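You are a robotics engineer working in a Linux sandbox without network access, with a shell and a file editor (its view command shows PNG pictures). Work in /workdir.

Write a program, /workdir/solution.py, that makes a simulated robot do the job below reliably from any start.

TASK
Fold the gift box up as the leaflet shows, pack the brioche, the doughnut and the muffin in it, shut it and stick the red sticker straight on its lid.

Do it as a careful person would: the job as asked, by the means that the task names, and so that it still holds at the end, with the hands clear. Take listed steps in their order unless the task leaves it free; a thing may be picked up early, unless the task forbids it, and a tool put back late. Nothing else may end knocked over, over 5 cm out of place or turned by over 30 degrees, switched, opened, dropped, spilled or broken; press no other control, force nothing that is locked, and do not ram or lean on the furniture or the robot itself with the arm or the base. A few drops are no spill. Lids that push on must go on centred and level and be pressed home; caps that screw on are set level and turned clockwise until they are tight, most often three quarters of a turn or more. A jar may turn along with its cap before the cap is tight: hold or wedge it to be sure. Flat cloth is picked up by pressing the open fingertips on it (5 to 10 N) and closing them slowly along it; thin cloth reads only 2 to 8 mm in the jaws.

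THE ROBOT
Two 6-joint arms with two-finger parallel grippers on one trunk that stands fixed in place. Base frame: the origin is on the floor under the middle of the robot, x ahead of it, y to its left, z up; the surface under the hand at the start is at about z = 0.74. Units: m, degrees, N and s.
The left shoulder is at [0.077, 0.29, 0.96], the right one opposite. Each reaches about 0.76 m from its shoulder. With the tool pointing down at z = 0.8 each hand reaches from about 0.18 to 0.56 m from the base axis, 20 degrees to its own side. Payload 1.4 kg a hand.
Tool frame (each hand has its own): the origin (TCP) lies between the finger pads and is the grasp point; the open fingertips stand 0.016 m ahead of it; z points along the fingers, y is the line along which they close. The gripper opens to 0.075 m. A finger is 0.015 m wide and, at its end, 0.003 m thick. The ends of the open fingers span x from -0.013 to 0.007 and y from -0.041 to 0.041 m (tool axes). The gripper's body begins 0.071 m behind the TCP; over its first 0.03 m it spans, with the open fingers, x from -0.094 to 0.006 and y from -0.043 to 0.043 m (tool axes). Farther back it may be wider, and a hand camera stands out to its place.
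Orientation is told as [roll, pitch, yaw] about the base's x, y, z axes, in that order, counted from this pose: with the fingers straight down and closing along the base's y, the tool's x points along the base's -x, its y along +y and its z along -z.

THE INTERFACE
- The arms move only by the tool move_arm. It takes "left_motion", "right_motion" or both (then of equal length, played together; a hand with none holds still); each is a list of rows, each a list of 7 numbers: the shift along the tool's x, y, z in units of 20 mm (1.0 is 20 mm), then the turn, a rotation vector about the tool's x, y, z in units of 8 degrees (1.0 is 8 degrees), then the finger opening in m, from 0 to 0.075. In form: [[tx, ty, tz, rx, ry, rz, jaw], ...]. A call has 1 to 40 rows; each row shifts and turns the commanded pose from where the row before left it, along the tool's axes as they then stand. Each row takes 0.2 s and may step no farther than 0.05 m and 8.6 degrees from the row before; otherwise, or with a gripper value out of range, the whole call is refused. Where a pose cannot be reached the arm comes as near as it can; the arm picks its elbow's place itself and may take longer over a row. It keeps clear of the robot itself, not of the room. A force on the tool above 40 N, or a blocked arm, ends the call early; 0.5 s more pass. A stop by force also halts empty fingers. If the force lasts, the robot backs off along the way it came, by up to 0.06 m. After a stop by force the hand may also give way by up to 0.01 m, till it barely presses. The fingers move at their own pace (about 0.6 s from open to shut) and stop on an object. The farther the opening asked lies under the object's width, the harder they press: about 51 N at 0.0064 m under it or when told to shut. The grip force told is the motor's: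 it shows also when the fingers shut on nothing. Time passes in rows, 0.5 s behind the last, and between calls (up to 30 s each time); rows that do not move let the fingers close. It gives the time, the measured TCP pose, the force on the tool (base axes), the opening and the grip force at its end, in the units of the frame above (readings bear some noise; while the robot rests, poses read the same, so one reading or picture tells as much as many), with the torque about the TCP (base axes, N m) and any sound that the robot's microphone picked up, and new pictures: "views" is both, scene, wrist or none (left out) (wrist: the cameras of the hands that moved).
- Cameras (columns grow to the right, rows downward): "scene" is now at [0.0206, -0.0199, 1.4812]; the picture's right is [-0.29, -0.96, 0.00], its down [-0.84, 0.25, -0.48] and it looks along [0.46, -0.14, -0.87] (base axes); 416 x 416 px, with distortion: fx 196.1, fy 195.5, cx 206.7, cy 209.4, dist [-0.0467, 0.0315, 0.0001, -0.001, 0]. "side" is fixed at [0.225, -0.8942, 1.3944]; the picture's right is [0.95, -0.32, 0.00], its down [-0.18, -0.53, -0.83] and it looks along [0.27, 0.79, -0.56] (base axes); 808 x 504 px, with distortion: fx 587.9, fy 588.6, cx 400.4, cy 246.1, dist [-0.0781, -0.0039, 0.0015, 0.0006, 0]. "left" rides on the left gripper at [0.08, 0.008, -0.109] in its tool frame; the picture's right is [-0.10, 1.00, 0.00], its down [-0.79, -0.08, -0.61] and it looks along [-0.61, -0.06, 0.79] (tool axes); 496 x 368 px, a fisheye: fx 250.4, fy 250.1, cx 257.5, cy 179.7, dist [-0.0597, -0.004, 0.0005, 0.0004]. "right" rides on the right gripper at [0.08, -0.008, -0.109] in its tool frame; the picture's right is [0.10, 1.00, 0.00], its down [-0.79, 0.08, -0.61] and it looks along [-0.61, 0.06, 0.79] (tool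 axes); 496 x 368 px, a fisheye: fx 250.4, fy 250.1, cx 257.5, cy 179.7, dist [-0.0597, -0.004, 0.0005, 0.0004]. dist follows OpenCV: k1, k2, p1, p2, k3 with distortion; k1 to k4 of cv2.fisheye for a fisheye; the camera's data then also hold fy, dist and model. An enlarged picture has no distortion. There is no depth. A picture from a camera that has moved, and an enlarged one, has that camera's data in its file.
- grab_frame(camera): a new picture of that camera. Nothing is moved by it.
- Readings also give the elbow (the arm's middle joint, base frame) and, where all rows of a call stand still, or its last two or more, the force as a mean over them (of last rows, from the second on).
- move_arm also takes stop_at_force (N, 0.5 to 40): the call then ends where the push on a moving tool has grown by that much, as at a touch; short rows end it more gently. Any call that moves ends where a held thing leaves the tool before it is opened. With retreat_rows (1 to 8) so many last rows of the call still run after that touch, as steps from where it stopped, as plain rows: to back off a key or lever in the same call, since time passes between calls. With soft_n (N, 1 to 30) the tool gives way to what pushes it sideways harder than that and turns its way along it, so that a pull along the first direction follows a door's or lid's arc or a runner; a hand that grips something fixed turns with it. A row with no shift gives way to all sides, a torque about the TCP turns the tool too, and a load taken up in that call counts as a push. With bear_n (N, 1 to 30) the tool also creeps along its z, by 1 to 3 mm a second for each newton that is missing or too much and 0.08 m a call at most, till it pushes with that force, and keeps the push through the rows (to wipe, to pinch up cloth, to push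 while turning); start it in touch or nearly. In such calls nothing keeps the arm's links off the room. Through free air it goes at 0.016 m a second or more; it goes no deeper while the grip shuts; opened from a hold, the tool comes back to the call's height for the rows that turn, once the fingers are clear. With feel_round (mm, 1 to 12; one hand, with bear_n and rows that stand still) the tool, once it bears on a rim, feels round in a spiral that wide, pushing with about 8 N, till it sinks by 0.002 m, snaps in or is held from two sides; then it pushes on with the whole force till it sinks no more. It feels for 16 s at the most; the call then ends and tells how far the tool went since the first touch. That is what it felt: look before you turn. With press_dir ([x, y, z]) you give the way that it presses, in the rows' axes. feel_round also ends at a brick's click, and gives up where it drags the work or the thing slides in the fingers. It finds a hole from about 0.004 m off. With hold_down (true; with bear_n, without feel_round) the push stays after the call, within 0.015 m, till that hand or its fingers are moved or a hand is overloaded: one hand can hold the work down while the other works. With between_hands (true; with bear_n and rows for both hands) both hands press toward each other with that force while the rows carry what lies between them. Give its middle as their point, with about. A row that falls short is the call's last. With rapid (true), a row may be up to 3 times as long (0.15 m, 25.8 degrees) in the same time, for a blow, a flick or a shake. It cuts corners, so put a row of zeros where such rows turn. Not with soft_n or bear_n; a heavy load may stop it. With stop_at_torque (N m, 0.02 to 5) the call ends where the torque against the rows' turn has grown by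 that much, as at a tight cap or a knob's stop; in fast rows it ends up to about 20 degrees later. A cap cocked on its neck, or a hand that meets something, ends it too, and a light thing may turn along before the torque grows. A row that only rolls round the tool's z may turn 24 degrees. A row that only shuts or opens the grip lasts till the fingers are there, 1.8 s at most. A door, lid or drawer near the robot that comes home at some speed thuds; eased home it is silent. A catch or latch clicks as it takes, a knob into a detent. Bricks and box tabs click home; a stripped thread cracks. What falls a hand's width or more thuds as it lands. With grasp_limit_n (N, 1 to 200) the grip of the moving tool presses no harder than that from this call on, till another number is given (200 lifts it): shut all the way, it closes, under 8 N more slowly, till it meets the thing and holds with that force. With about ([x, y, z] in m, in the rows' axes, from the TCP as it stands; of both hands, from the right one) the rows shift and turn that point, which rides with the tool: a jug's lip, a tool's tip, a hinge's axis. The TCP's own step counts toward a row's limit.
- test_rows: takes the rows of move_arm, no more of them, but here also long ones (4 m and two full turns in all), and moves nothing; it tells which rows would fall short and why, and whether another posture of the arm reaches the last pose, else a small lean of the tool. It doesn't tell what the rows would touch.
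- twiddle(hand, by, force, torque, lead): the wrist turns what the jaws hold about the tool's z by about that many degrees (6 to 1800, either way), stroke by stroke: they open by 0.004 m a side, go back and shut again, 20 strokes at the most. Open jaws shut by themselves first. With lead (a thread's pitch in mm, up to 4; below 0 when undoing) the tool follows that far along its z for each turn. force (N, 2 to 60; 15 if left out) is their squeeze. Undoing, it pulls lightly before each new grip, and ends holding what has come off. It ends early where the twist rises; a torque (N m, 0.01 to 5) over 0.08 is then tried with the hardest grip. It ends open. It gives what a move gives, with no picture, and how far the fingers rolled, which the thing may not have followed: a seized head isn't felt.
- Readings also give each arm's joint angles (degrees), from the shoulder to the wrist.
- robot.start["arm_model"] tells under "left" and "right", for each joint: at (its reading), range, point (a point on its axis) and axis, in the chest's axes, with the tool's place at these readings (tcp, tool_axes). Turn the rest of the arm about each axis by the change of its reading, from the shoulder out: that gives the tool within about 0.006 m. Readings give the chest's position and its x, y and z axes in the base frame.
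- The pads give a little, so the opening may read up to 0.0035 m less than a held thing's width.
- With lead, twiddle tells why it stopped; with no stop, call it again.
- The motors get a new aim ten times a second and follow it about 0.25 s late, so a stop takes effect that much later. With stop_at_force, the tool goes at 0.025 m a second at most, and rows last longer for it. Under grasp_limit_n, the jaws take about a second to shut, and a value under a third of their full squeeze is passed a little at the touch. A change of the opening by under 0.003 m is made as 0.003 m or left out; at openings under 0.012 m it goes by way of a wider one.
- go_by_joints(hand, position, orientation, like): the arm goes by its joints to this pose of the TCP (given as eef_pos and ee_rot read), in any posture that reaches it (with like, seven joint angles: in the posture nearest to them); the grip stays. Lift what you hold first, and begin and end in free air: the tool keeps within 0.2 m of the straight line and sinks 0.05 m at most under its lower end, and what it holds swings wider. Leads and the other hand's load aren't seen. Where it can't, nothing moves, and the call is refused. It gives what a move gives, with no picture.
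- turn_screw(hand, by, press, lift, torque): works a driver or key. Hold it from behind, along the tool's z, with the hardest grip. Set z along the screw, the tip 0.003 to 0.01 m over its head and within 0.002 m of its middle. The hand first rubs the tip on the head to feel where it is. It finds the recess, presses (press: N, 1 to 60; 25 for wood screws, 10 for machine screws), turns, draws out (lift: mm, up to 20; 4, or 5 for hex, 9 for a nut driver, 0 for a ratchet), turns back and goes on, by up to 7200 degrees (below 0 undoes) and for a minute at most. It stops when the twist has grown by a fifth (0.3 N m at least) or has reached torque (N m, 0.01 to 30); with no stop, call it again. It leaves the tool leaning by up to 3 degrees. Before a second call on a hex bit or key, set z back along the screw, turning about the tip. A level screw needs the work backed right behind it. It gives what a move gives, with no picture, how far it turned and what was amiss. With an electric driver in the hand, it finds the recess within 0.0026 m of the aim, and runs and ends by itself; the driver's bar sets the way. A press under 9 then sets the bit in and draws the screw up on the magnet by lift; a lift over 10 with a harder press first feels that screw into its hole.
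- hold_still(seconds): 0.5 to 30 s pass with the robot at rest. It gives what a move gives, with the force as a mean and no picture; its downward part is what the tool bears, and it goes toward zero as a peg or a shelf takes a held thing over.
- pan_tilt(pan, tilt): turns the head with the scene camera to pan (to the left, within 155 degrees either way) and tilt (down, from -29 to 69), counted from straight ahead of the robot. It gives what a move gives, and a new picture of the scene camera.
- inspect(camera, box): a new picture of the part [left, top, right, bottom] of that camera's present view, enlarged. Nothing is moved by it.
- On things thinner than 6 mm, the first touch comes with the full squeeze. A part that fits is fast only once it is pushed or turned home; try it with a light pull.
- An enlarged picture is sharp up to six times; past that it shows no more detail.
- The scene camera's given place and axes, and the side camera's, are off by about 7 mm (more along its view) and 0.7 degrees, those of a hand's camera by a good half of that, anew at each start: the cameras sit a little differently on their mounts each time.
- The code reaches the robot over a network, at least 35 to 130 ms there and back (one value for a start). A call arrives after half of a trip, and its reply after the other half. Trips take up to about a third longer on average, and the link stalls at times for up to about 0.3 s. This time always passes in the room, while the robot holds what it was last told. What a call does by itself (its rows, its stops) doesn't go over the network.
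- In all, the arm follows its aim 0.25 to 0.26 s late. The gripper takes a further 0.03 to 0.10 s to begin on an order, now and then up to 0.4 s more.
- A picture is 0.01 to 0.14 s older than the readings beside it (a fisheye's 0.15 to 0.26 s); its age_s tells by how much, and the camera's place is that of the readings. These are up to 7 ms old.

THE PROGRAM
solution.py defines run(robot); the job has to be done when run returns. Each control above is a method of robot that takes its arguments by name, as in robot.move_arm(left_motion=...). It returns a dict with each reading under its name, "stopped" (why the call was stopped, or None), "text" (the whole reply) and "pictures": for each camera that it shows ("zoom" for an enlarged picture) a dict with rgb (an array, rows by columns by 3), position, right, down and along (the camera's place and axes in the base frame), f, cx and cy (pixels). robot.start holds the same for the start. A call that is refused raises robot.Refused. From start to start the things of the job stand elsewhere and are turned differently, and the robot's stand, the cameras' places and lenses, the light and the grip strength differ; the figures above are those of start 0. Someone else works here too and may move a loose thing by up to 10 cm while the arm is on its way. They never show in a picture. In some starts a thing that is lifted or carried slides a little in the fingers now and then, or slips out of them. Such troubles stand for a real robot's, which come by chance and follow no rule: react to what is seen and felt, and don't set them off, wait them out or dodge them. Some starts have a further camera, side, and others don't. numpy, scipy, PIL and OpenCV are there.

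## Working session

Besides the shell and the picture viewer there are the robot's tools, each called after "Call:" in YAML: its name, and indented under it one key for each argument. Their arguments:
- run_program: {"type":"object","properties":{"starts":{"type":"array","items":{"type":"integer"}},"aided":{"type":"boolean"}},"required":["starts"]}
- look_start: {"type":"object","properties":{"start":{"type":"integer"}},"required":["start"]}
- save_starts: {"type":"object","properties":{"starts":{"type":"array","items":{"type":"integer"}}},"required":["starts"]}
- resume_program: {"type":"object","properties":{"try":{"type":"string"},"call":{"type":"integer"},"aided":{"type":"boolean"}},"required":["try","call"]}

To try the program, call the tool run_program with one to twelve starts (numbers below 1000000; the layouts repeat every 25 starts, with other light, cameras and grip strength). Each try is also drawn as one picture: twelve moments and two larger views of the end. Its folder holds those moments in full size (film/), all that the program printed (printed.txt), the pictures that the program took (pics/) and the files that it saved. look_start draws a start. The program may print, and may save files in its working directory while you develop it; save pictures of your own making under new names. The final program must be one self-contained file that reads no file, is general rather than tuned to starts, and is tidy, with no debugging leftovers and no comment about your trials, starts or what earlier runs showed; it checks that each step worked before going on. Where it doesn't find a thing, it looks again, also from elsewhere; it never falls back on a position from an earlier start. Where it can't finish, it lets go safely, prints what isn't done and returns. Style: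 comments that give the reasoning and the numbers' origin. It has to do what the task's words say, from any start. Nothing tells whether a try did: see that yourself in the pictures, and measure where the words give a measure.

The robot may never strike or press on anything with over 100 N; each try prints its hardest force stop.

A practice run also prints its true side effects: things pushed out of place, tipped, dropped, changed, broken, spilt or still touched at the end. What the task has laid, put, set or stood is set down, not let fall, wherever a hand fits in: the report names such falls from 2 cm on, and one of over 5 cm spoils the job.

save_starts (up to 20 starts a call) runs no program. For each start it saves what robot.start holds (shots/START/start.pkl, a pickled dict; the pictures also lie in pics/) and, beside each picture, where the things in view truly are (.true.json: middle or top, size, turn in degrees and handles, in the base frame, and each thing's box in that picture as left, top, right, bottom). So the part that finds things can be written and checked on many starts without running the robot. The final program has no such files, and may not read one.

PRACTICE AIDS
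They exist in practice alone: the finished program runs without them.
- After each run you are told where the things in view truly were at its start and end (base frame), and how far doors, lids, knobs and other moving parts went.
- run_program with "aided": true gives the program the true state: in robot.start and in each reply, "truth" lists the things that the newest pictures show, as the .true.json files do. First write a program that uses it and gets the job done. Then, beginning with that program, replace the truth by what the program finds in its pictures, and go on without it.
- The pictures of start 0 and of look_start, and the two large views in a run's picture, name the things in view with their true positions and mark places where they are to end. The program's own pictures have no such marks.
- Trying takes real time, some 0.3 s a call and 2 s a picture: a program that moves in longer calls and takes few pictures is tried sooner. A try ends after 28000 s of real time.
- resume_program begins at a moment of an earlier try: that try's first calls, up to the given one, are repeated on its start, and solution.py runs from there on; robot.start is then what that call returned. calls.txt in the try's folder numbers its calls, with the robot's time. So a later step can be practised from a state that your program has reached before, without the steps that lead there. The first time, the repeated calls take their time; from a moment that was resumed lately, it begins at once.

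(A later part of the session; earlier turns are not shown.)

```bash
cd /workdir && cat src/g_lid.py src/h_sticker.py src/i_job.py dev/aid.py dev/full.py dev/mk.sh
```

```text
# ---------------------------------------------------------------- packing and shutting

def tuck_aim(box, side, angle, jaw=0, press=0):
    """The tuck flap 25 mm deep in the jaws."""
    tip = box.on("tuck", 235, 30 * side, tuck=angle)
    R = leaning(side, 20, 90 - box.angles["back"] - box.angles["lid"] - angle, 1)
    return aim(box, tip, R, jaw, 0, -press * W, at=box.on("lid", 209.3, 30 * side))


def wing_aim(box, side, angle, off=3):
    """The front finger on the outside of a wing, and the rear finger behind the lid."""
    name = "wing" + SIDE_NAME[side]
    tip = box.on(name, 160, 143 * side, -off, **{name: angle})
    jaw = box.on("lid", 160, 0)[0] - tip[0] + np.interp(angle, (90, 140), (12, 4))
    return aim(box, tip, leaning(side, 52), np.clip(jaw, 20, 70), side)


def backstop_aim(box, side, off=0, force=0):
    """The flat side of the shut fingers behind the back wall; the hand lies out past the lid."""
    R = rot(W, -side * 3) @ rot(U, -side * 62) @ tool(W, V)
    return aim(box, (58.5 + off, 42 * side, 36), R, 0, 0, -force * U)


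def tucking_aim(box, side, lid, tuck, off=1):
    """The front fingertip on the outside of the tuck flap and the rear one on the lid. The forces
    are those of the two creases."""
    tip = box.on("tuck", 240, -35 * side, -off, lid=lid, tuck=tuck)
    push = np.interp(tuck, (45, 110), (0, 2.5)) * rot(V, -lid - tuck) @ -U + lid / 28 * rot(V, -lid) @ -U
    R = leaning(side, 15, -np.clip(lid - 32, 0, 36), 1)
    return aim(box, tip, R, np.interp(tuck, (60, 100), (50, 36)), -side, push)


def lid_aim(box, side, lid, press=0):
    """The rear finger on the lid, and the front finger clear of the box."""
    return aim(box, box.on("lid", 180, -35 * side, -1, lid=lid), leaning(side, 15, -5, 1), 60, side, -press * W)


def shutting_aims(shape, side):
    aims = [tuck_aim(shape, side, 0, 50).backed(0.045), tuck_aim(shape, side, 84), lid_aim(shape, side, 90),
            tucking_aim(shape, side, 0, 45, 10).backed(0.035), tucking_aim(shape, side, 52, 103), tucking_aim(shape, side, 70, 106)]
    return [(side, goal) for goal in aims] + [(-side, backstop_aim(shape, -side, 14).backed(back)) for back in (0, 0.03)]


class Lid(Sides):
    def pack(self, name):
        """Puts a pastry in the farthest free place: the box is 220 mm long inside, a pastry takes 66."""
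        hand, box = self.hands[1], self.box
        v = max(range(-66, 67, 3), key=lambda v: min([62] + [abs(v - taken) for taken in self.packed.values()]))
        place, yaw = self.take(name)
        try:
            # The pastry passes 12 mm over the wall.
            hand.travel(pastry_aim(box.world((-25, 170, 0)), heading(box.R), 66))
            hand.move(pastry_aim(box.world((-15, v, 0)), heading(box.R), 68))
            self.look(hand)
        except Trouble:
            hand.travel(pastry_aim(place, yaw, 66))
            self.set_down(place, yaw)
            raise
        self.set_down(box.world((-5, v, 0)), heading(box.R), 1.5)
        self.note("packed", hand, name)

    def pack_pastries(self):
        self.survey()
        self.find_pastries()
        shape = self.shape()
        aims = [(1, pastry_aim(shape.world((-5, v, 0)), 0, height, 58)) for v in (-66, 66) for height in (0, 70)]
        aims += [(side, goal) for side in self.hands for goal in (wing_aim(shape, side, 0, 20), hold_aim(shape, side))]
        if self.pastries and not same_place(self.make_room(shape, aims), self.box):
            self.move_box(self.holder(), shape, aims)
        for hand in self.hands.values():
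            self.let_go(hand)
        for _ in range(5):
            if self.pastries:
                self.pack(min(self.pastries, key=lambda name: self.pastries[name][0]))
                self.find_pastries()
                self.survey()
        if len(self.packed) < len(PASTRIES):
            raise Trouble("not in the box: " + ", ".join(PASTRIES.keys() - self.packed.keys()))

    def holder(self):
        """The hand that holds the box, else the one that reaches it best."""
        def merit(hand):
            goal = hold_aim(self.box, hand.side)
            return 100 * hand.holding + joint_margin(joints(hand.side, goal.p, goal.R))
        return max(self.hands.values(), key=merit)

    def bend_wing(self, hand):
        box, side = self.box, hand.side
        name = "wing" + SIDE_NAME[side]
        at = lambda *args: wing_aim(box, side, *args)
        self.approach(hand, at(box.angles[name], 20), 0.035, lid=(-9, 15))
        start = box.angles[name]
        hand.move(at(start, 20))
        hand.settle()
        hand.move(*[at(angle) for angle in (*np.arange(start, 90, 12), 100, 113, 126, 140)], step=0.012)
        # Only a wing that is squeezed flat on the lid springs back no farther than square.
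        hand.grip(0, 15)
        self.wait(0.5)
        self.note("squeezed", hand)
        hand.move(*[at(angle) for angle in (140, 120, 100, 80)], at(80).backed(0.045), step=0.015)
        box.angles[name] = 95
        self.look(hand, **{name: (0, 110)})
        self.park(hand)

    def bend_wings(self):
        for side in (1, -1) * 2:
            if self.box.angles["wing" + SIDE_NAME[side]] < 86:
                shape = self.shape()
                aims = [(side, wing_aim(shape, side, angle, 20).backed(0.035)) for angle in (0, 80)] + [(side, wing_aim(shape, side, 140))]
                self.move_box(self.hands[-side], shape, aims + [(side, hold_aim(shape, side))])
                self.survey()
                self.bend_wing(self.hands[side])
        if min(self.box.angles["wing_left"], self.box.angles["wing_right"]) < 80:
            raise Trouble("the lid's wings do not stay bent")

    def bend_tuck(self, hand):
        """Bends the tuck flap only half way: its spring against the front wall is all that keeps the lid shut."""
        box, side = self.box, hand.side
        self.approach(hand, tuck_aim(box, side, box.angles["tuck"], 50), 0.045, lid=(-9, 15))
        start = box.angles["tuck"]
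        hand.move(tuck_aim(box, side, start, 50))
        hand.settle()
        self.pinch(hand)
        hand.move(*[tuck_aim(box, side, angle, press=6) for angle in np.linspace(start, 84, 11)])
        hand.settle()
        self.wait(3)
        self.note("bent", hand)
        hand.lag = np.zeros(6)
        hand.move(*[tuck_aim(box, side, angle, press=press) for angle, press in ((68, 5), (56, 3), (45, 0))])
        hand.grip(30)
        hand.move(hand.goal.backed(0.04))
        box.angles["tuck"] = 45
        self.park(hand)
        self.survey(tuck=(0, 80))

    def tuck_in(self, hand):
        """Brings the lid down with the tuck flap held in, while the other hand keeps the box from sliding away."""
        box, side, other = self.box, hand.side, self.hands[-hand.side]
        at = lambda *args, **more: tucking_aim(box, side, *args, **more)
        stop = lambda *args: backstop_aim(box, -side, *args)
        self.approach(other, stop(14))
        other.move(stop(10), stop(3), step=0.015)
        other.settle()
        lid, tuck = box.angles["lid"], box.angles["tuck"]
        self.approach(hand, at(lid, tuck, off=10), 0.035, lid=(lid - 9, lid + 9), tuck=(30, 80))
        lid, tuck = box.angles["lid"], box.angles["tuck"]
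        hand.move(at(lid, tuck, off=8))
        hand.settle()
        hand.move(*[at(angle, tuck + 12) for angle in np.linspace(lid, 48, 6)], step=0.015)
        other.move(stop(0))
        hand.settle()
        self.note("48", hand)
        # The flap's edge reaches the front wall's top at 56 degrees; by then it must be over 100 to pass inside.
        for lid, tuck in ((50, 76), (51, 92), (52, 103), (53, 108), (57, 108), (61, 108), (65, 108), (70, 106)):
            self.move({hand: [at(lid, tuck)], other: [stop(0, (tuck - 60) / 30)]}, step=0.008)
            self.note(f"{lid} {tuck}", hand)
            hand.catch_up(most=3)
            other.catch_up()
            if lid == 53:
                box.angles.update(lid=lid, tuck=tuck)
                self.look(hand, lid=(47, 59), tuck=(96, 114))
        other.lag = np.zeros(6)
        self.move({hand: [lid_aim(box, side, 72, 2)], other: [stop(2)]}, step=0.008)
        hand.move(lid_aim(box, side, 80, 3), lid_aim(box, side, 90, 6), step=0.008)
        self.wait(6)
        self.note("90", hand)
        hand.move(lid_aim(box, side, 90).moved(0.06 * W), step=0.012)
        box.angles.update(lid=90, tuck=88)
        other.move(stop(15), stop(15).backed(0.05))
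        self.park(hand)
        self.park(other)

    def shut(self, later_aims):
        """Shuts the lid, at a place where the hands reach the later aims as well."""
        if self.box.angles["lid"] > 20:
            self.survey(lid=(0, 93), tuck=(30, 100))
        shape = self.shape(lid=0)
        side = min(self.hands, key=lambda side: self.station(shape, shutting_aims(shape, side) + later_aims)[1])
        if self.box.angles["lid"] < 20:
            self.move_box(self.holder(), shape, shutting_aims(shape, side) + later_aims)
            self.let_go(self.holder())
        for _ in range(2):
            if self.box.angles["tuck"] < 32:
                self.bend_tuck(self.hands[side])
        if self.box.angles["lid"] < 86:
            self.tuck_in(self.hands[side])
            self.survey(lid=(30, 93))
        if self.box.angles["lid"] < 86:
            raise Trouble("the lid does not stay shut")


# ---------------------------------------------------------------- the sticker

def tab_aim(frame, hold, u, z, jaw=0):
    """The lower fingertip near the sticker's end. The jaws slope by 45 degrees, since the arm cannot
    come in flatter at every feeder; hold tells the camera's side and how the hand leans sideways."""
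    side, lean = hold
    return aim(frame, (u, 0, z), rot(V, -45) @ rot(U, lean) @ tool(W, side * U), jaw, -side)


def lid_top(box):
    return Box(box.R, box.world((0, 0, 57.5)))


def dab_aim(box, u, v, z=0, force=0):
    """The left hand's shut fingers on the shut lid."""
    return aim(lid_top(box), (u, v, z), leaning(1, 35, 0, 1), 0, 0, -force * W)


def sticking_aims(box, hold):
    aims = [(-1, tab_aim(lid_top(box), hold, u, z)) for u, z in ((0, 60), (-17, 5), (-50, 5))]
    return aims + [(1, dab_aim(box, *place)) for place in ((80, 50, 35), (25, -20), (-25, -20))]


class Labeller(Lid):
    def best_hold(self, box):
        """How the right hand reaches both the feeder and the lid of a box best."""
        room = Room(self.fixed)

        def margin(hold):
            goals = [tab_aim(self.sticker, hold, u, z) for u, z in ((-60, 16), (-40, 80))]
            goals += [goal for side, goal in sticking_aims(box, hold) if side < 0]
            q = joints(-1, np.array([goal.p for goal in goals]), np.array([goal.R for goal in goals]))
            return min(ease(-1, q, 0.036, room).min(), 20) - abs(hold[1]) / 10
        return max(product((1, -1), range(-45, 46, 5)), key=margin)

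    def spot_sticker(self, hand, frame, shift, degrees):
        """The sticker's frame as the hand's camera sees it."""
        seen, share = fit_sticker(self.hand_view(hand), frame, self.balls(), shift, degrees)
        self.note(f"sticker {frame.local(seen.p)} {np.degrees(rotvec(frame.R.T @ seen.R))} {share:.2f}")
        if share < 0.5:
            raise Trouble(f"the {hand.name} camera does not find the sticker")
        return seen

    def take_sticker(self, hold):
        """Takes the sticker by the 24 mm that stand out over the feeder's edge, and peels it off."""
        hand, frame = self.hands[-1], self.sticker
        at = lambda *args: tab_aim(frame, hold, *args)
        hand.travel(at(-34, -12, 36).backed(0.04))
        frame = self.spot_sticker(hand, frame, 0.012, 3)
        hand.move(at(-36, -12, 36).backed(0.01))
        hand.settle()
        frame = self.spot_sticker(hand, frame, 0.004, 1.5)
        hand.move(at(-36, -12, 36), at(-26, -12, 36), step=0.01)
        hand.settle()
        hand.move(at(-21, -3, 18), at(-18.5, 5, 4), step=0.004)
        hand.grip(0)
        hand.move(at(-24, 20), step=0.004)
        hand.move(at(-25, 50), at(-40, 80), step=0.008)
        self.note("off", hand, "red sticker")

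    def place_sticker(self, hold):
        hand, other, box = self.hands[-1], self.hands[1], self.box
        lid, dab = lid_top(box), lambda *args: dab_aim(box, *args)
        self.approach(hand, tab_aim(lid, hold, 0, 60), 0)
        hand.move(tab_aim(lid, hold, 0, 50))
        hand.settle()
        self.approach(other, dab(80, 50, 35), 0)
        # The sticker hangs straight on from the pads, with 18 of its 70 mm between them.
        R = lid.R @ rot(V, 45)
        hanging = Box(R, lid.world((0, 0, 50)) + 0.017 * R[:, 0])
        seen = self.spot_sticker(other, hanging, (0.008, 0.008, 0.003), (2, 8, 6))
        self.note("over", hand, "red sticker")
        along, aside, _ = hanging.local(seen.p)
        frame, free = Box(lid.R @ rot(W, -heading(R.T @ seen.R)), lid.world((0, -aside, 0))), 52 + along
        # With its far edge on the lid, the sticker rolls down in an arc that keeps its length.
        arc = [tab_aim(frame, hold, 35 - free * reach, free * height)
               for reach, height in ((0.7, 0.85), (0.7, 0.7), (0.81, 0.55), (0.9, 0.37), (0.95, 0.19), (0.98, 0.1))]
        hand.move(arc[0])
        hand.settle()
        hand.move(*arc[1:], step=0.004)
        # The glue holds on to the lower finger too, so the other hand presses the far end down meanwhile.
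        other.move(dab(25, 20, 20), dab(20, 0, 10), dab(20, 0), dab(20, 0, 0, 4), step=0.012)
        hand.move(tab_aim(frame, hold, 35 - free, 4, 12), step=0.003)
        hand.move(tab_aim(frame, hold, -50, 5, 12), tab_aim(frame, hold, -55, 30, 12), step=0.006)
        self.note("out", hand, "red sticker")
        self.park(hand)
        # The box would slide under a wipe, so the sticker is pressed on spot by spot.
        for u, v in ((0, 0), (-14, 0), (-28, 0), (-25, 20), (-25, -20), (10, -20), (10, 20), (29, 0)):
            other.move(other.goal.backed(0), other.goal.moved(0.008 * W), dab(u, v, 8), dab(u, v), dab(u, v, 0, 4), step=0.012)
        other.move(other.goal.moved(0.04 * W))
        self.note("dabbed", other, "red sticker")
        self.park(other)

    def label(self):
        self.find_sticker()
        self.survey()
        hold = self.best_hold(self.box)
        self.note(f"hold {hold}")
        self.take_sticker(hold)
        self.place_sticker(hold)
        self.survey(lid=(60, 93))
        lid = lid_top(self.box)
        seen, share = fit_sticker(self.head_view(lid.p, 0.1), lid, self.balls(), (0.01, 0.01, 0.001), (1, 1, 6))
        self.note(f"stuck {lid.local(seen.p)} {heading(lid.R.T @ seen.R):.1f} {share:.2f}")
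        if share < 0.5:
            raise Trouble("the sticker is not on the lid")


# ---------------------------------------------------------------- the job

class Job(Labeller):
    lead = 1

    def raise_walls(self):
        hand = self.raise_front()
        self.lead = hand.side
        self.raise_back(hand)

    def build_sides(self):
        for side in (-self.lead, self.lead):
            if self.box.angles["inner" + SIDE_NAME[side]] < 85:
                self.find_pastries()
                self.build_side(self.hands[side])

    def shut_lid(self):
        self.shut(sticking_aims(ORIGIN, self.best_hold(Box(np.eye(3), vec(0.38, -0.05, TABLE)))))

    def work(self):
        """Does the steps in their order. Each looks for itself at what is still to do, so it can be tried again."""
        steps = [("find the things", self.get_bearings), ("raise the front and back walls", self.raise_walls),
                 ("build the side walls", self.build_sides), ("pack the pastries", self.pack_pastries),
                 ("bend the lid's wings", self.bend_wings), ("shut the lid", self.shut_lid),
                 ("stick the sticker on", self.label)]
        for done, (what, step) in enumerate(steps):
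            for attempt in range(4):
                self.note_step(done, what, attempt)
                try:
                    if attempt and done:
                        self.survey()
                    step()
                    break
                except Trouble as why:
                    print(f"Trying to {what}: {why}.")
                    self.note_trouble()
                    self.release()
            else:
                print("Not done: " + "; ".join(what for what, _ in steps[done:]) + ".")
                return
        print("Done.")


def run(robot):
    Job(robot).work()


# ================================================================ development aids
import builtins, pickle, traceback, time
np.set_printoptions(precision=1, suppress=True, linewidth=200)
_LOG = open('log.txt', 'w')
def print(*a, **k):
    builtins.print(*a, **k, file=_LOG); _LOG.flush()
TRUE = {'front': 'front wall', 'back': 'back wall', 'lid': 'lid', 'tuck': 'tuck flap'}
for _s in ('left', 'right'):
    for _k, _n in dict(front_ear='front ear', back_ear='back ear', inner='inner wall', outer='outer wall', top='wall top', wing='lid wing').items():
        TRUE[f'{_k}_{_s}'] = f'{_s} {_n}'
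def short(k): return k.replace('_left','L').replace('_right','R').replace('front_ear','fe').replace('back_ear','be')
def brief(angles, least=2.5):
    return ' '.join(f"{short(k)}={v:.0f}" for k, v in angles.items() if abs(v) > least)
def ints(a): return '[' + ' '.join('%d' % x for x in np.round(a)) + ']'
class Stop(Exception): pass
class Aided(Job):
    first, last, tries, offset = 0, 9, 4, np.zeros(3)
    def __init__(self, robot):
        self.true, self.things, self.count, self.t0 = {}, {}, 0, time.time()
        super().__init__(robot); self.absorb(robot.start)
        if 'side' in robot.start.get('pictures', {}): self.side_camera = robot.start['pictures']['side']
    def absorb(self, reply):
        for t in reply.get('truth', []): self.things[t['name']] = t
        self.true = {k: self.things['gift box ' + n]['now'] for k, n in TRUE.items() if 'gift box ' + n in self.things}
    def call(self, name, **k):
        r = super().call(name, **k); self.absorb(r); self.count += 1
        if r.get('stopped') or 'out of reach' in r['text'] or any(w in r['text'].lower() for w in ('sound', 'click', 'heard', 'thud', 'leant')):
            print(f'#{self.count}   !!', [l[:170] for l in r['text'].split('\n') if not l.startswith(('left_', 'right_', 'chest', 'head', 'clock', 'left joints', 'right joints', 'stops so far', 'truth'))][:3])
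        return r
    def true_box(self):
        t = self.things['gift box']
        return Box(rot(W, t['yaw'] + 90), vec(*t['centre'][:2], TABLE), self.true)
    def note(self, tag, h=None, thing=None):
        t = self.things.get('gift box'); s = ''
        if h: s = f'err{ints(self.box.R.T @ (h.pose()[0] - h.goal.p) * 1000)} w={h.width() * 1000:.1f} F{ints(self.box.R.T @ h.force())}'
        if t and h: s += f" box{ints(self.box.local(vec(*t['centre']) + self.offset))} {wrap(t['yaw'] + 90 - heading(self.box.R)):.0f} t{t['tilt']:.0f}"
        if thing == 'pastry' and t: thing = min(PASTRIES, key=lambda n: np.linalg.norm(vec(*self.things[n]['centre']) - h.pose()[0]))
        if thing in self.things:
            o = self.things[thing]; s += f" | {thing[:6]} inhand{ints((vec(*o['centre']) + self.offset - h.pose()[0]) * 1000)} onbox{ints(self.true_box().local(vec(*o['centre'])))} t{o.get('tilt')}"
            if 'yaw' in o: s += f" yaw{wrap(o['yaw'] - t['yaw']):.0f}"
        print(f"#{self.count} {self.state['clock']:.0f}s", tag, s, brief(self.true) if h and not thing else '')
        if h: self.check()
    def keep(self, kind, view, **k):
        data = {n: v for n, v in view.data.items() if n != 'rgb'}; data['png'] = cv2.imencode('.png', view.rgb)[1].tobytes()
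        with open('recs.pkl', 'ab') as f: pickle.dump(dict(kind=kind, count=self.count, data=data, p=view.p, R=view.R, balls=self.balls(), box=(self.box.R, self.box.p, dict(self.box.angles)), true=dict(self.true), tbox=self.things.get('gift box'), **k), f)
    def wrong(self, box, ranges): return ' '.join(f'{short(k)}={box.angles[k]:.0f}({self.true.get(k, -1):.0f})' for k in ranges)
    def note_look(self, hand, view, box, twist, after, share, ranges):
        self.keep(hand.name, view, tcp=hand.pose()[0], ranges=ranges)
        if share < .55 or np.abs(twist[:3]).max() > .009 or any(abs(box.angles[k] - self.true.get(k, -99)) > 4 for k in ranges):
            print(f'#{self.count}   look {hand.name} share {share:.2f} d', ints(-twist[:3] * 1000), ints(-np.degrees(twist[3:])), 'sd', np.sqrt(np.diag(after)[:3]) * 1000, self.wrong(box, ranges))
    def note_survey(self, view, box, after, share, ranges):
        self.keep('scene', view, ranges=ranges); s = ''; bad = True
        if 'gift box' in self.things:
            T = self.true_box(); place = view.p + (box.p - view.p) * (TABLE - view.p[2]) / (box.p[2] - view.p[2]); d = place - T.p
            s = f'off{ints(d[:2] * 1000)} {wrap(heading(box.R) - heading(T.R)):.1f}'
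            bad = np.abs(d - self.offset).max() > .004 or any(abs(box.angles[k] - self.true.get(k, -99)) > 4 for k in ranges)
            if share > .65 and np.abs(d).max() < .03: self.offset = d
        if bad or share < .7: print(f'#{self.count}   survey share {share:.2f} sd', np.sqrt(np.diag(after))[[0, 1, 5]] * 1000, 'moved', ints((box.p - self.box.p) * 1000), s, self.wrong(box, ranges))
    def note_pastry(self, view, name, place, score):
        self.keep(name, view, place=place); d = (place - self.offset - self.things[name]['centre'])[:2] * 1000 if name in self.things else np.zeros(2)
        if score < .7 or np.abs(d).max() > 14: print(f'#{self.count}   {name} score {score:.2f} off{ints(d)}')
    def note_step(self, done, what, attempt):
        self.done = done; self.check(); print(f'== #{self.count} {self.state["clock"]:.0f}s real {time.time() - self.t0:.0f}s STEP {done} {what} try {attempt}')
        if done > self.last or attempt >= self.tries: raise Stop()
    def note_trouble(self):
        print('   at', ' < '.join(f'{f.name}:{f.lineno}' for f in traceback.extract_tb(__import__('sys').exc_info()[2])[:0:-1]), brief(self.true)); self.check()
        if self.box is not None and self.wide is not None: self.keep('trouble', self.head_view(self.box.world((30, 0, 30)), .28)); self.side()
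    def side(self, half=0.25):
        if hasattr(self, 'side_camera'):
            v = View(self.side_camera); P = self.box.world((20, 0, 50)); c, r = v.project(P); d = half * v.focal[0] / np.linalg.norm(P - v.p)
            self.call('inspect', camera='side', box=[int(max(0, c - d)), int(max(0, r - .62 * d)), int(min(807, c + d)), int(min(503, r + .62 * d))])
    def check(self):
        d = {k: v for k, v in self.__dict__.items() if k not in ('robot', 'hands', 't0')}
        d['state'] = {k: v for k, v in self.state.items() if k != 'pictures'}
        def pack(v):
            if isinstance(v, View): return ('@View', dict(v.__dict__, data={**v.data, 'rgb': None}, rgb=[0] * len(v.rgb)))
            return ('@' + type(v).__name__, v.__dict__) if isinstance(v, (Aim, Box)) else v
        d = {k: pack(v) for k, v in d.items()}
        if 'side_camera' in d: d['side_camera'] = {**d['side_camera'], 'rgb': None}
        hands = {s: {k: pack(v) for k, v in h.__dict__.items() if k != 'job'} for s, h in self.hands.items()}
        pickle.dump((d, hands), open(f'ck_{self.count}.pkl', 'wb'))
    def restore(self, run, count):
        def unpack(v):
            if isinstance(v, tuple) and len(v) == 2 and isinstance(v[0], str) and v[0][0] == '@':
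                o = object.__new__(globals()[v[0][1:]]); o.__dict__.update(v[1]); return o
            return v
        d, hands = pickle.load(open(f'/workdir/runs/{run}/ck_{count}.pkl', 'rb'))
        self.__dict__.update({k: unpack(v) for k, v in d.items() if k not in ('first', 'last', 'tries')})
        for s, h in hands.items(): self.hands[s].__dict__.update({k: unpack(v) for k, v in h.items()})
    def go_on(self):
        for name in ('get_bearings', 'raise_walls', 'build_sides', 'pack_pastries', 'bend_wings', 'shut_lid')[:self.done]: setattr(type(self), name, lambda self: None)
        self.work()
def run(robot):
    j = Aided(robot)
    try: experiment(j, j.hands[1], j.hands[-1])
    except Stop: pass
    except Exception: print(traceback.format_exc()[-700:])
    print(f'== END #{j.count} {j.state["clock"]:.0f}s real {time.time() - j.t0:.0f}s', brief(j.true))
def experiment(j, L, R):
    j.tries = 2
    j.work()
#!/bin/bash
cd /workdir; cat src/[a-z]_*.py dev/aid.py "$@" > solution.py; python3 -m py_compile solution.py
```

```bash
cd /workdir && dev/mk.sh dev/full.py && cat dev/lg.sh dev/lg2.sh dev/rec.py dev/ck.py dev/lay25.py && ls runs | tail -5 && du -sh runs && df -h /workdir | tail -1
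```

```text
#!/bin/bash
cd /workdir; d=$(ls -d runs/* | tail -${1:-1} | head -1); echo $d; cut -c1-${2:-200} $d/log.txt
#!/bin/bash
/workdir/dev/lg.sh ${1:-1} 400 | sed -E 's/(fe|be|inner|outer|top)[LR]=(8[4-9]|9[0-5]) ?//g; s/tab\[[^]]*\] ?//g' | cut -c1-${2:-170}
exec(open('/workdir/dev/ck.py').read())
def recs(pat):
    for d in sorted(glob.glob(f'/workdir/runs/{pat}*')):
        try: R=pickle.load(open(d+'/rec.pkl','rb'))
        except FileNotFoundError: continue
        for r in R:
            v=View(r['data']); v.p,v.R=r['p'],r['R']; r['view']=v; r['run']=d.split('/')[-1]; yield r
def sheet(ims,cols,path='/workdir/dev/m.png',w=None):
    w=w or ims[0].shape[1]; ims=[cv2.resize(i,(w,int(i.shape[0]*w/i.shape[1]))) for i in ims]; h=max(i.shape[0] for i in ims)
    ims=[np.pad(i,((0,h-i.shape[0]),(0,0),(0,0))) for i in ims]+[np.zeros((h,w,3),np.uint8)]*(-len(ims)%cols)
    cv2.imwrite(path,np.vstack([np.hstack(ims[k:k+cols]) for k in range(0,len(ims),cols)])[...,::-1])
import sys,pickle,glob
sys.path.insert(0,'/workdir')
exec(''.join(open(f).read() for f in sorted(glob.glob('/workdir/src/[a-z]_*.py'))))
np.set_printoptions(precision=1,suppress=True,linewidth=200)
def ck(run,n): return pickle.load(open(glob.glob(f'/workdir/runs/{run}*/ck_{n}.pkl')[0],'rb'))
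import json,glob
def layout(n):
    T={}
    for f in sorted(glob.glob(f'/workdir/shots/{n}/**/*.true.json',recursive=True)):
        j=json.load(open(f)); j=j['things'] if isinstance(j,dict) and 'things' in j else j
        for t in j: T.setdefault(t['name'],t)
    return T
060_start109
060_start115
060_start122
060_start123
060_start124
1.3G	runs
/dev/vda        252G  2.8G   79G   4% /
```

Call:
run_program:
  starts: [18,4,10,14,16,21]
  aided: true

```text
start 18: the program ran to its end; ended at 203 s after 148 calls; force stops 0; side effects: none; picture: runs/061_start18/film.png
truly, at the start (base frame, m): gift box middle [0.347, -0.084, 0.741], turned -59.0 degrees; brioche middle [0.295, 0.195, 0.757]; gift box inside top [0.35, -0.082, 0.742], turned -59.0 degrees; doughnut middle [0.386, 0.196, 0.758]; muffin middle [0.475, 0.192, 0.758]; red sticker middle [0.473, -0.453, 0.815], turned -110.0 degrees; gift box left back ear middle [0.343, 0.073, 0.741], turned to 0.0 degrees (shut 90.0, open 0.0); gift box left inner wall middle [0.241, 0.09, 0.741], turned to 0.0 degrees (shut 90.0, open 0.0); gift box left wall top middle [0.256, 0.065, 0.741], turned to 0.0 degrees (shut 90.0, open 0.0); cocoa bun packet middle [0.355, -0.74, 0.819], turned -90.0 degrees; gift box left outer wall middle [0.272, 0.039, 0.741], turned to 0.0 degrees (shut 90.0, open 0.0); gift box left lid wing middle [0.417, 0.108, 0.741], turned to 0.0 degrees (shut 90.0, open 0.0); label feeder middle [0.518, -0.469, 0.777], turned -110.0 degrees; sugared bun packet middle [0.445, -0.74, 0.819], turned -85.0 degrees; gift box left front ear middle [0.209, -0.009, 0.741], turned to -0.0 degrees (shut 90.0, open 0.0); gift box back wall middle [0.415, -0.043, 0.741],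 turned to -0.0 degrees (shut 90.0, open 0.0)
truly, at the end (base frame, m): gift box middle [0.322, 0.028, 0.741], turned -82.0 degrees; brioche middle [0.481, 0.257, 0.757]; gift box inside top [0.326, 0.028, 0.742], turned -82.0 degrees; doughnut middle [0.568, 0.257, 0.758]; muffin middle [0.661, 0.255, 0.758]; red sticker middle [0.473, -0.453, 0.815], turned -110.0 degrees; gift box left inner wall middle [0.294, 0.23, 0.741], turned to 0.0 degrees (shut 90.0, open 0.0); label feeder middle [0.518, -0.469, 0.777], turned -110.0 degrees; gift box left wall top middle [0.298, 0.201, 0.741], turned to 0.0 degrees (shut 90.0, open 0.0); gift box right inner wall middle [0.35, -0.174, 0.741], turned to 0.0 degrees (shut 90.0, open 0.0); gift box left outer wall middle [0.302, 0.171, 0.741], turned to 0.0 degrees (shut 90.0, open 0.0); gift box right wall top middle [0.346, -0.145, 0.741], turned to -0.0 degrees (shut 90.0, open 0.0); gift box left back ear middle [0.381, 0.173, 0.741], turned to 0.0 degrees (shut 90.0, open 0.0); gift box left front ear middle [0.226, 0.152, 0.743], turned to 0.0 degrees (shut 90.0, open 0.0); gift box right front ear middle [0.263, -0.118, 0.743], turned to 0.0 degrees (shut 90.0, open 0.0); gift box right outer wall middle [0.342, -0.115, 0.741], turned to 0.0 degrees (shut 90.0, open 0.0)
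truly, parts that move: gift box left back ear turns from 90 (shut) to 0 (open) degrees: 0 at the start, 0 to 0 on the way, 0 at the end; gift box left inner wall turns from 90 (shut) to 0 (open) degrees: 0 at the start, 0 to 0 on the way, 0 at the end; gift box left wall top turns from 90 (shut) to 0 (open) degrees: 0 at the start, 0 to 0 on the way, 0 at the end; gift box left outer wall turns from 90 (shut) to 0 (open) degrees: 0 at the start, 0 to 0 on the way, 0 at the end; gift box left lid wing turns from 90 (shut) to 0 (open) degrees: 0 at the start, 0 to 0 on the way, 0 at the end; gift box left front ear turns from 90 (shut) to 0 (open) degrees: -0 at the start, -0 to -0 on the way, 0 at the end; gift box back wall turns from 90 (shut) to 0 (open) degrees: -0 at the start, -0 to -0 on the way, -0 at the end; gift box right front ear turns from 90 (shut) to 0 (open) degrees: -0 at the start, -0 to -0 on the way, 0 at the end

start 4: the program ran to its end; ended at 299 s after 206 calls; force stops 0; side effects: gift box front is still touched; picture: runs/061_start4/film.png
truly, at the start (base frame, m): gift box middle [0.366, -0.069, 0.741], turned -77.0 degrees; brioche middle [0.295, 0.195, 0.757]; gift box inside top [0.37, -0.068, 0.742], turned -77.0 degrees; doughnut middle [0.386, 0.196, 0.758]; muffin middle [0.475, 0.192, 0.758]; red sticker middle [0.267, -0.427, 0.815], turned -104.0 degrees; label feeder middle [0.314, -0.438, 0.777], turned -104.0 degrees; gift box left inner wall middle [0.321, 0.13, 0.741], turned to 0.0 degrees (shut 90.0, open 0.0); gift box left wall top middle [0.328, 0.101, 0.741], turned to 0.0 degrees (shut 90.0, open 0.0); gift box left outer wall middle [0.335, 0.072, 0.741], turned to 0.0 degrees (shut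 90.0, open 0.0); gift box left front ear middle [0.26, 0.047, 0.741], turned to -0.0 degrees (shut 90.0, open 0.0); gift box left back ear middle [0.413, 0.081, 0.741], turned to 0.0 degrees (shut 90.0, open 0.0); gift box left lid wing middle [0.494, 0.092, 0.741], turned to 0.0 degrees (shut 90.0, open 0.0); gift box right inner wall middle [0.411, -0.268, 0.741], turned to 0.0 degrees (shut 90.0, open 0.0); gift box right front ear middle [0.32, -0.219, 0.741], turned to -0.0 degrees (shut 90.0, open 0.0); cocoa bun packet middle [0.355, -0.74, 0.819], turned -90.0 degrees
truly, at the end (base frame, m): gift box middle [0.405, 0.008, 0.741], turned -89.0 degrees; brioche middle [0.254, 0.264, 0.757]; gift box inside top [0.409, 0.008, 0.742], turned -89.0 degrees; doughnut middle [0.546, 0.256, 0.758]; muffin middle [0.632, 0.253, 0.758]; red sticker middle [0.267, -0.427, 0.815], turned -104.0 degrees; gift box front wall middle [0.351, 0.008, 0.769], turned to 86.9 degrees (shut 90.0, open 0.0); gift box left front ear middle [0.349, 0.144, 0.767], turned to -0.3 degrees (shut 90.0, open 0.0); gift box left outer wall middle [0.403, 0.152, 0.741], turned to 0.3 degrees (shut 90.0, open 0.0); gift box back wall middle [0.47, 0.009, 0.766], turned to 62.2 degrees (shut 90.0, open 0.0); gift box left wall top middle [0.402, 0.183, 0.741], turned to -0.1 degrees (shut 90.0, open 0.0); gift box left back ear middle [0.467, 0.145, 0.764], turned to 0.7 degrees (shut 90.0, open 0.0); gift box left inner wall middle [0.402, 0.212, 0.741], turned to -0.0 degrees (shut 90.0, open 0.0); gift box lid middle [0.507, 0.01, 0.835], turned to -1.0 degrees (shut 90.0, open 0.0); gift box left lid wing middle [0.506, 0.138, 0.836], turned to 1.3 degrees (shut 90.0, open 0.0); gift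 box right front ear middle [0.353, -0.128, 0.767], turned to -0.5 degrees (shut 90.0, open 0.0)
truly, parts that move: gift box left inner wall turns from 90 (shut) to 0 (open) degrees: 0 at the start, 0 to 0.1 on the way, -0 at the end; gift box left wall top turns from 90 (shut) to 0 (open) degrees: 0 at the start, -0.1 to 0 on the way, -0.1 at the end; gift box left outer wall turns from 90 (shut) to 0 (open) degrees: 0 at the start, -5.3 to 2.3 on the way, 0.3 at the end; gift box left front ear turns from 90 (shut) to 0 (open) degrees: -0 at the start, -3 to 5.1 on the way, -0.3 at the end; gift box left back ear turns from 90 (shut) to 0 (open) degrees: 0 at the start, -1.8 to 2.4 on the way, 0.7 at the end; gift box left lid wing turns from 90 (shut) to 0 (open) degrees: 0 at the start, 0 to 2.6 on the way, 1.3 at the end; gift box right inner wall turns from 90 (shut) to 0 (open) degrees: 0 at the start, 0 to 0 on the way, 0 at the end; gift box right front ear turns from 90 (shut) to 0 (open) degrees: -0 at the start, -0.5 to -0 on the way, -0.5 at the end

start 10: the program ran to its end; ended at 268 s after 181 calls; force stops 0; side effects: none; picture: runs/061_start10/film.png
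truly, at the start (base frame, m): gift box middle [0.417, 0.034, 0.741], turned -82.0 degrees; brioche middle [0.345, 0.295, 0.757]; gift box inside top [0.421, 0.034, 0.742], turned -82.0 degrees; doughnut middle [0.436, 0.296, 0.758]; muffin middle [0.525, 0.292, 0.758]; red sticker middle [0.527, -0.259, 0.815], turned -93.0 degrees; gift box left inner wall middle [0.387, 0.236, 0.741], turned to 0.0 degrees (shut 90.0, open 0.0); gift box left wall top middle [0.391, 0.206, 0.741], turned to 0.0 degrees (shut 90.0, open 0.0); gift box left front ear middle [0.319, 0.157, 0.741], turned to -0.0 degrees (shut 90.0, open 0.0); gift box left outer wall middle [0.396, 0.176, 0.741], turned to 0.0 degrees (shut 90.0, open 0.0); gift box left back ear middle [0.474, 0.18, 0.741], turned to 0.0 degrees (shut 90.0, open 0.0); gift box front wall middle [0.338, 0.022, 0.741], turned to 0.0 degrees (shut 90.0, open 0.0); cocoa bun packet middle [0.405, -0.64, 0.819], turned -90.0 degrees; gift box left lid wing middle [0.557, 0.184, 0.741], turned to 0.0 degrees (shut 90.0, open 0.0); gift box back wall middle [0.496, 0.045, 0.741], turned to -0.0 degrees (shut 90.0, open 0.0); green label clip middle [0.31, -0.695, 0.777], turned -90.0 degrees
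truly, at the end (base frame, m): gift box middle [0.415, 0.02, 0.793], turned -116.0 degrees; brioche middle [0.553, 0.358, 0.757]; gift box inside top [0.416, 0.019, 0.789], turned -116.0 degrees; doughnut middle [0.654, 0.361, 0.758]; muffin middle [0.525, 0.292, 0.758]; red sticker middle [0.527, -0.259, 0.815], turned -93.0 degrees; cocoa bun packet middle [0.405, -0.64, 0.819], turned -90.0 degrees; gift box right inner wall middle [0.325, -0.164, 0.793], turned to -0.1 degrees (shut 90.0, open 0.0); green label clip middle [0.31, -0.695, 0.777], turned -90.0 degrees; gift box right wall top middle [0.339, -0.137, 0.793], turned to 0.0 degrees (shut 90.0, open 0.0); gift box right front ear middle [0.356, -0.103, 0.87], turned to 1.5 degrees (shut 90.0, open 0.0); sugared bun packet middle [0.495, -0.64, 0.819], turned -85.0 degrees; gift box left front ear middle [0.473, 0.142, 0.87], turned to 0.0 degrees (shut 90.0, open 0.0); gift box left inner wall middle [0.502, 0.204, 0.793], turned to 0.0 degrees (shut 90.0, open 0.0); gift box right outer wall middle [0.352, -0.11, 0.793], turned to -0.9 degrees (shut 90.0, open 0.0); gift box left wall top middle [0.49, 0.177, 0.793], turned to -0.0 degrees (shut 90.0, open 0.0)
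truly, parts that move: gift box left inner wall turns from 90 (shut) to 0 (open) degrees: 0 at the start, 0 to 0 on the way, 0 at the end; gift box left wall top turns from 90 (shut) to 0 (open) degrees: 0 at the start, 0 to 0 on the way, -0 at the end; gift box left front ear turns from 90 (shut) to 0 (open) degrees: -0 at the start, -0 to -0 on the way, 0 at the end; gift box left outer wall turns from 90 (shut) to 0 (open) degrees: 0 at the start, -0.8 to 1.1 on the way, -0.8 at the end; gift box left back ear turns from 90 (shut) to 0 (open) degrees: 0 at the start, 0 to 0.9 on the way, 0.9 at the end; gift box front wall turns from 90 (shut) to 0 (open) degrees: 0 at the start, -1.5 to 122.9 on the way, 17.8 at the end; gift box left lid wing turns from 90 (shut) to 0 (open) degrees: 0 at the start, 0 to 0.8 on the way, 0.8 at the end; gift box back wall turns from 90 (shut) to 0 (open) degrees: -0 at the start, -0 to 142.6 on the way, 82.9 at the end

start 14: the program ran to its end; ended at 127 s after 91 calls; force stops 0; side effects: none; picture: runs/061_start14/film.png
truly, at the start (base frame, m): gift box middle [0.403, 0.035, 0.741], turned -70.0 degrees; brioche middle [0.345, 0.345, 0.757]; gift box inside top [0.406, 0.036, 0.742], turned -70.0 degrees; doughnut middle [0.436, 0.346, 0.758]; muffin middle [0.525, 0.342, 0.758]; red sticker middle [0.524, -0.257, 0.815], turned -73.0 degrees; gift box left inner wall middle [0.333, 0.227, 0.741], turned to 0.0 degrees (shut 90.0, open 0.0); gift box left wall top middle [0.343, 0.199, 0.741], turned to 0.0 degrees (shut 90.0, open 0.0); cocoa bun packet middle [0.405, -0.59, 0.819], turned -90.0 degrees; gift box left outer wall middle [0.353, 0.17, 0.741], turned to 0.0 degrees (shut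 90.0, open 0.0); gift box left back ear middle [0.43, 0.19, 0.741], turned to 0.0 degrees (shut 90.0, open 0.0); gift box left front ear middle [0.282, 0.136, 0.741], turned to -0.0 degrees (shut 90.0, open 0.0); green label clip middle [0.31, -0.645, 0.777], turned -90.0 degrees; sugared bun packet middle [0.495, -0.59, 0.819], turned -85.0 degrees; gift box left lid wing middle [0.509, 0.21, 0.741], turned to 0.0 degrees (shut 90.0, open 0.0); gift box right front ear middle [0.376, -0.12, 0.741], turned to -0.0 degrees (shut 90.0, open 0.0)
truly, at the end (base frame, m): gift box middle [0.424, 0.049, 0.741], turned -85.0 degrees; brioche middle [0.345, 0.345, 0.757]; gift box inside top [0.428, 0.049, 0.742], turned -85.0 degrees; doughnut middle [0.436, 0.346, 0.758]; muffin middle [0.525, 0.342, 0.758]; red sticker middle [0.524, -0.257, 0.815], turned -73.0 degrees; cocoa bun packet middle [0.405, -0.59, 0.819], turned -90.0 degrees; green label clip middle [0.31, -0.645, 0.777], turned -90.0 degrees; gift box left inner wall middle [0.408, 0.252, 0.741], turned to 0.0 degrees (shut 90.0, open 0.0); sugared bun packet middle [0.495, -0.59, 0.819], turned -85.0 degrees; gift box left wall top middle [0.41, 0.222, 0.741], turned to 0.0 degrees (shut 90.0, open 0.0); gift box left front ear middle [0.337, 0.178, 0.751], turned to 0.0 degrees (shut 90.0, open 0.0); gift box left outer wall middle [0.413, 0.192, 0.741], turned to 0.1 degrees (shut 90.0, open 0.0); red label clip middle [0.31, -0.721, 0.777], turned -90.0 degrees; gift box right inner wall middle [0.441, -0.155, 0.741], turned to -0.0 degrees (shut 90.0, open 0.0); gift box left back ear middle [0.491, 0.191, 0.741], turned to 0.1 degrees (shut 90.0, open 0.0)
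truly, parts that move: gift box left inner wall turns from 90 (shut) to 0 (open) degrees: 0 at the start, 0 to 0 on the way, 0 at the end; gift box left wall top turns from 90 (shut) to 0 (open) degrees: 0 at the start, 0 to 0 on the way, 0 at the end; gift box left outer wall turns from 90 (shut) to 0 (open) degrees: 0 at the start, 0 to 0.3 on the way, 0.1 at the end; gift box left back ear turns from 90 (shut) to 0 (open) degrees: 0 at the start, 0 to 0.1 on the way, 0.1 at the end; gift box left front ear turns from 90 (shut) to 0 (open) degrees: -0 at the start, -0 to -0 on the way, 0 at the end; gift box left lid wing turns from 90 (shut) to 0 (open) degrees: 0 at the start, 0 to 0 on the way, -0 at the end; gift box right front ear turns from 90 (shut) to 0 (open) degrees: -0 at the start, -0 to -0 on the way, 0 at the end; gift box right inner wall turns from 90 (shut) to 0 (open) degrees: 0 at the start, 0 to 0 on the way, -0 at the end

start 16: the program ran to its end; ended at 172 s after 119 calls; force stops 0; side effects: none; picture: runs/061_start16/film.png
truly, at the start (base frame, m): gift box middle [0.356, 0.003, 0.741], turned -102.0 degrees; brioche middle [0.345, 0.345, 0.757]; gift box inside top [0.36, 0.003, 0.742], turned -102.0 degrees; doughnut middle [0.436, 0.346, 0.758]; muffin middle [0.525, 0.342, 0.758]; red sticker middle [0.307, -0.347, 0.815], turned -66.0 degrees; label feeder middle [0.351, -0.328, 0.777], turned -66.0 degrees; cocoa bun packet middle [0.405, -0.59, 0.819], turned -90.0 degrees; gift box left inner wall middle [0.397, 0.203, 0.741], turned to 0.0 degrees (shut 90.0, open 0.0); gift box left wall top middle [0.391, 0.174, 0.741], turned to 0.0 degrees (shut 90.0, open 0.0); gift box left front ear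 middle [0.307, 0.153, 0.741], turned to -0.0 degrees (shut 90.0, open 0.0); gift box left outer wall middle [0.385, 0.144, 0.741], turned to 0.0 degrees (shut 90.0, open 0.0); green label clip middle [0.31, -0.645, 0.777], turned -90.0 degrees; gift box right inner wall middle [0.314, -0.196, 0.741], turned to 0.0 degrees (shut 90.0, open 0.0); sugared bun packet middle [0.495, -0.59, 0.819], turned -85.0 degrees; gift box right wall top middle [0.32, -0.167, 0.741], turned to 0.0 degrees (shut 90.0, open 0.0)
truly, at the end (base frame, m): gift box middle [0.426, -0.002, 0.741], turned -113.0 degrees; brioche middle [0.345, 0.345, 0.757]; gift box inside top [0.43, -0.003, 0.742], turned -113.0 degrees; doughnut middle [0.436, 0.346, 0.758]; muffin middle [0.525, 0.342, 0.758]; red sticker middle [0.307, -0.347, 0.815], turned -66.0 degrees; label feeder middle [0.351, -0.328, 0.777], turned -66.0 degrees; cocoa bun packet middle [0.405, -0.59, 0.819], turned -90.0 degrees; green label clip middle [0.31, -0.645, 0.777], turned -90.0 degrees; sugared bun packet middle [0.495, -0.59, 0.819], turned -85.0 degrees; gift box right inner wall middle [0.345, -0.189, 0.741], turned to -0.0 degrees (shut 90.0, open 0.0); red label clip middle [0.31, -0.721, 0.777], turned -90.0 degrees; gift box left front ear middle [0.411, 0.153, 0.755], turned to 0.0 degrees (shut 90.0, open 0.0); gift box right wall top middle [0.357, -0.162, 0.741], turned to -0.0 degrees (shut 90.0, open 0.0); golden bun packet middle [0.585, -0.59, 0.819], turned -87.0 degrees; gift box right outer wall middle [0.369, -0.134, 0.741], turned to 0.1 degrees (shut 90.0, open 0.0)
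truly, parts that move: gift box left inner wall turns from 90 (shut) to 0 (open) degrees: 0 at the start, 0 to 0.1 on the way, 0 at the end; gift box left wall top turns from 90 (shut) to 0 (open) degrees: 0 at the start, 0 to 0 on the way, -0 at the end; gift box left front ear turns from 90 (shut) to 0 (open) degrees: -0 at the start, -0 to -0 on the way, 0 at the end; gift box left outer wall turns from 90 (shut) to 0 (open) degrees: 0 at the start, 0 to 0.4 on the way, 0.3 at the end; gift box right inner wall turns from 90 (shut) to 0 (open) degrees: 0 at the start, 0 to 0 on the way, -0 at the end; gift box right wall top turns from 90 (shut) to 0 (open) degrees: 0 at the start, 0 to 0 on the way, -0 at the end; gift box right outer wall turns from 90 (shut) to 0 (open) degrees: 0 at the start, 0 to 0.3 on the way, 0.1 at the end; gift box right back ear turns from 90 (shut) to 0 (open) degrees: 0 at the start, 0 to 0.1 on the way, 0.1 at the end

start 21: the program ran to its end; ended at 295 s after 197 calls; force stops 0; side effects: gift box front is still touched; picture: runs/061_start21/film.png
truly, at the start (base frame, m): gift box middle [0.389, -0.005, 0.741], turned -88.0 degrees; brioche middle [0.395, 0.295, 0.757]; gift box inside top [0.393, -0.005, 0.742], turned -88.0 degrees; doughnut middle [0.486, 0.296, 0.758]; muffin middle [0.575, 0.292, 0.758]; red sticker middle [0.529, -0.349, 0.815], turned -90.0 degrees; gift box left front ear middle [0.306, 0.129, 0.741], turned to -0.0 degrees (shut 90.0, open 0.0); gift box left wall top middle [0.383, 0.169, 0.741], turned to 0.0 degrees (shut 90.0, open 0.0); gift box left inner wall middle [0.383, 0.199, 0.741], turned to 0.0 degrees (shut 90.0, open 0.0); gift box left outer wall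 middle [0.384, 0.139, 0.741], turned to 0.0 degrees (shut 90.0, open 0.0); gift box left back ear middle [0.463, 0.133, 0.741], turned to 0.0 degrees (shut 90.0, open 0.0); gift box front wall middle [0.309, -0.007, 0.741], turned to -0.0 degrees (shut 90.0, open 0.0); cocoa bun packet middle [0.455, -0.64, 0.819], turned -90.0 degrees; gift box right inner wall middle [0.394, -0.209, 0.741], turned to 0.0 degrees (shut 90.0, open 0.0); green label clip middle [0.36, -0.695, 0.777], turned -90.0 degrees; gift box back wall middle [0.469, -0.003, 0.741], turned to -0.0 degrees (shut 90.0, open 0.0)
truly, at the end (base frame, m): gift box middle [0.401, 0.014, 0.741], turned -90.0 degrees; brioche middle [0.512, 0.354, 0.757]; gift box inside top [0.405, 0.014, 0.742], turned -90.0 degrees; doughnut middle [0.572, 0.355, 0.758]; muffin middle [0.656, 0.352, 0.758]; red sticker middle [0.529, -0.349, 0.815], turned -90.0 degrees; gift box front wall middle [0.347, 0.014, 0.769], turned to 86.9 degrees (shut 90.0, open 0.0); gift box left front ear middle [0.348, 0.15, 0.767], turned to -0.2 degrees (shut 90.0, open 0.0); gift box left outer wall middle [0.402, 0.158, 0.741], turned to 0.5 degrees (shut 90.0, open 0.0); gift box back wall middle [0.466, 0.013, 0.766], turned to 62.1 degrees (shut 90.0, open 0.0); gift box left wall top middle [0.402, 0.188, 0.742], turned to -0.2 degrees (shut 90.0, open 0.0); gift box left back ear middle [0.466, 0.149, 0.764], turned to 0.8 degrees (shut 90.0, open 0.0); gift box left inner wall middle [0.402, 0.218, 0.742], turned to -0.2 degrees (shut 90.0, open 0.0); gift box lid middle [0.503, 0.013, 0.835], turned to -0.7 degrees (shut 90.0, open 0.0); gift box left lid wing middle [0.504, 0.141, 0.837], turned to 1.3 degrees (shut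 90.0, open 0.0); gift box right front ear middle [0.346, -0.122, 0.767], turned to 0.0 degrees (shut 90.0, open 0.0)
truly, parts that move: gift box left front ear turns from 90 (shut) to 0 (open) degrees: -0 at the start, -0.6 to 2 on the way, -0.2 at the end; gift box left wall top turns from 90 (shut) to 0 (open) degrees: 0 at the start, -0.2 to 0 on the way, -0.2 at the end; gift box left inner wall turns from 90 (shut) to 0 (open) degrees: 0 at the start, -0.2 to 0 on the way, -0.2 at the end; gift box left outer wall turns from 90 (shut) to 0 (open) degrees: 0 at the start, -1.7 to 1.3 on the way, 0.5 at the end; gift box left back ear turns from 90 (shut) to 0 (open) degrees: 0 at the start, -2.1 to 1.5 on the way, 0.8 at the end; gift box front wall turns from 90 (shut) to 0 (open) degrees: -0 at the start, -1.3 to 136.5 on the way, 86.9 at the end; gift box right inner wall turns from 90 (shut) to 0 (open) degrees: 0 at the start, 0 to 0 on the way, 0 at the end; gift box back wall turns from 90 (shut) to 0 (open) degrees: -0 at the start, -0 to 142.3 on the way, 62.1 at the end
```

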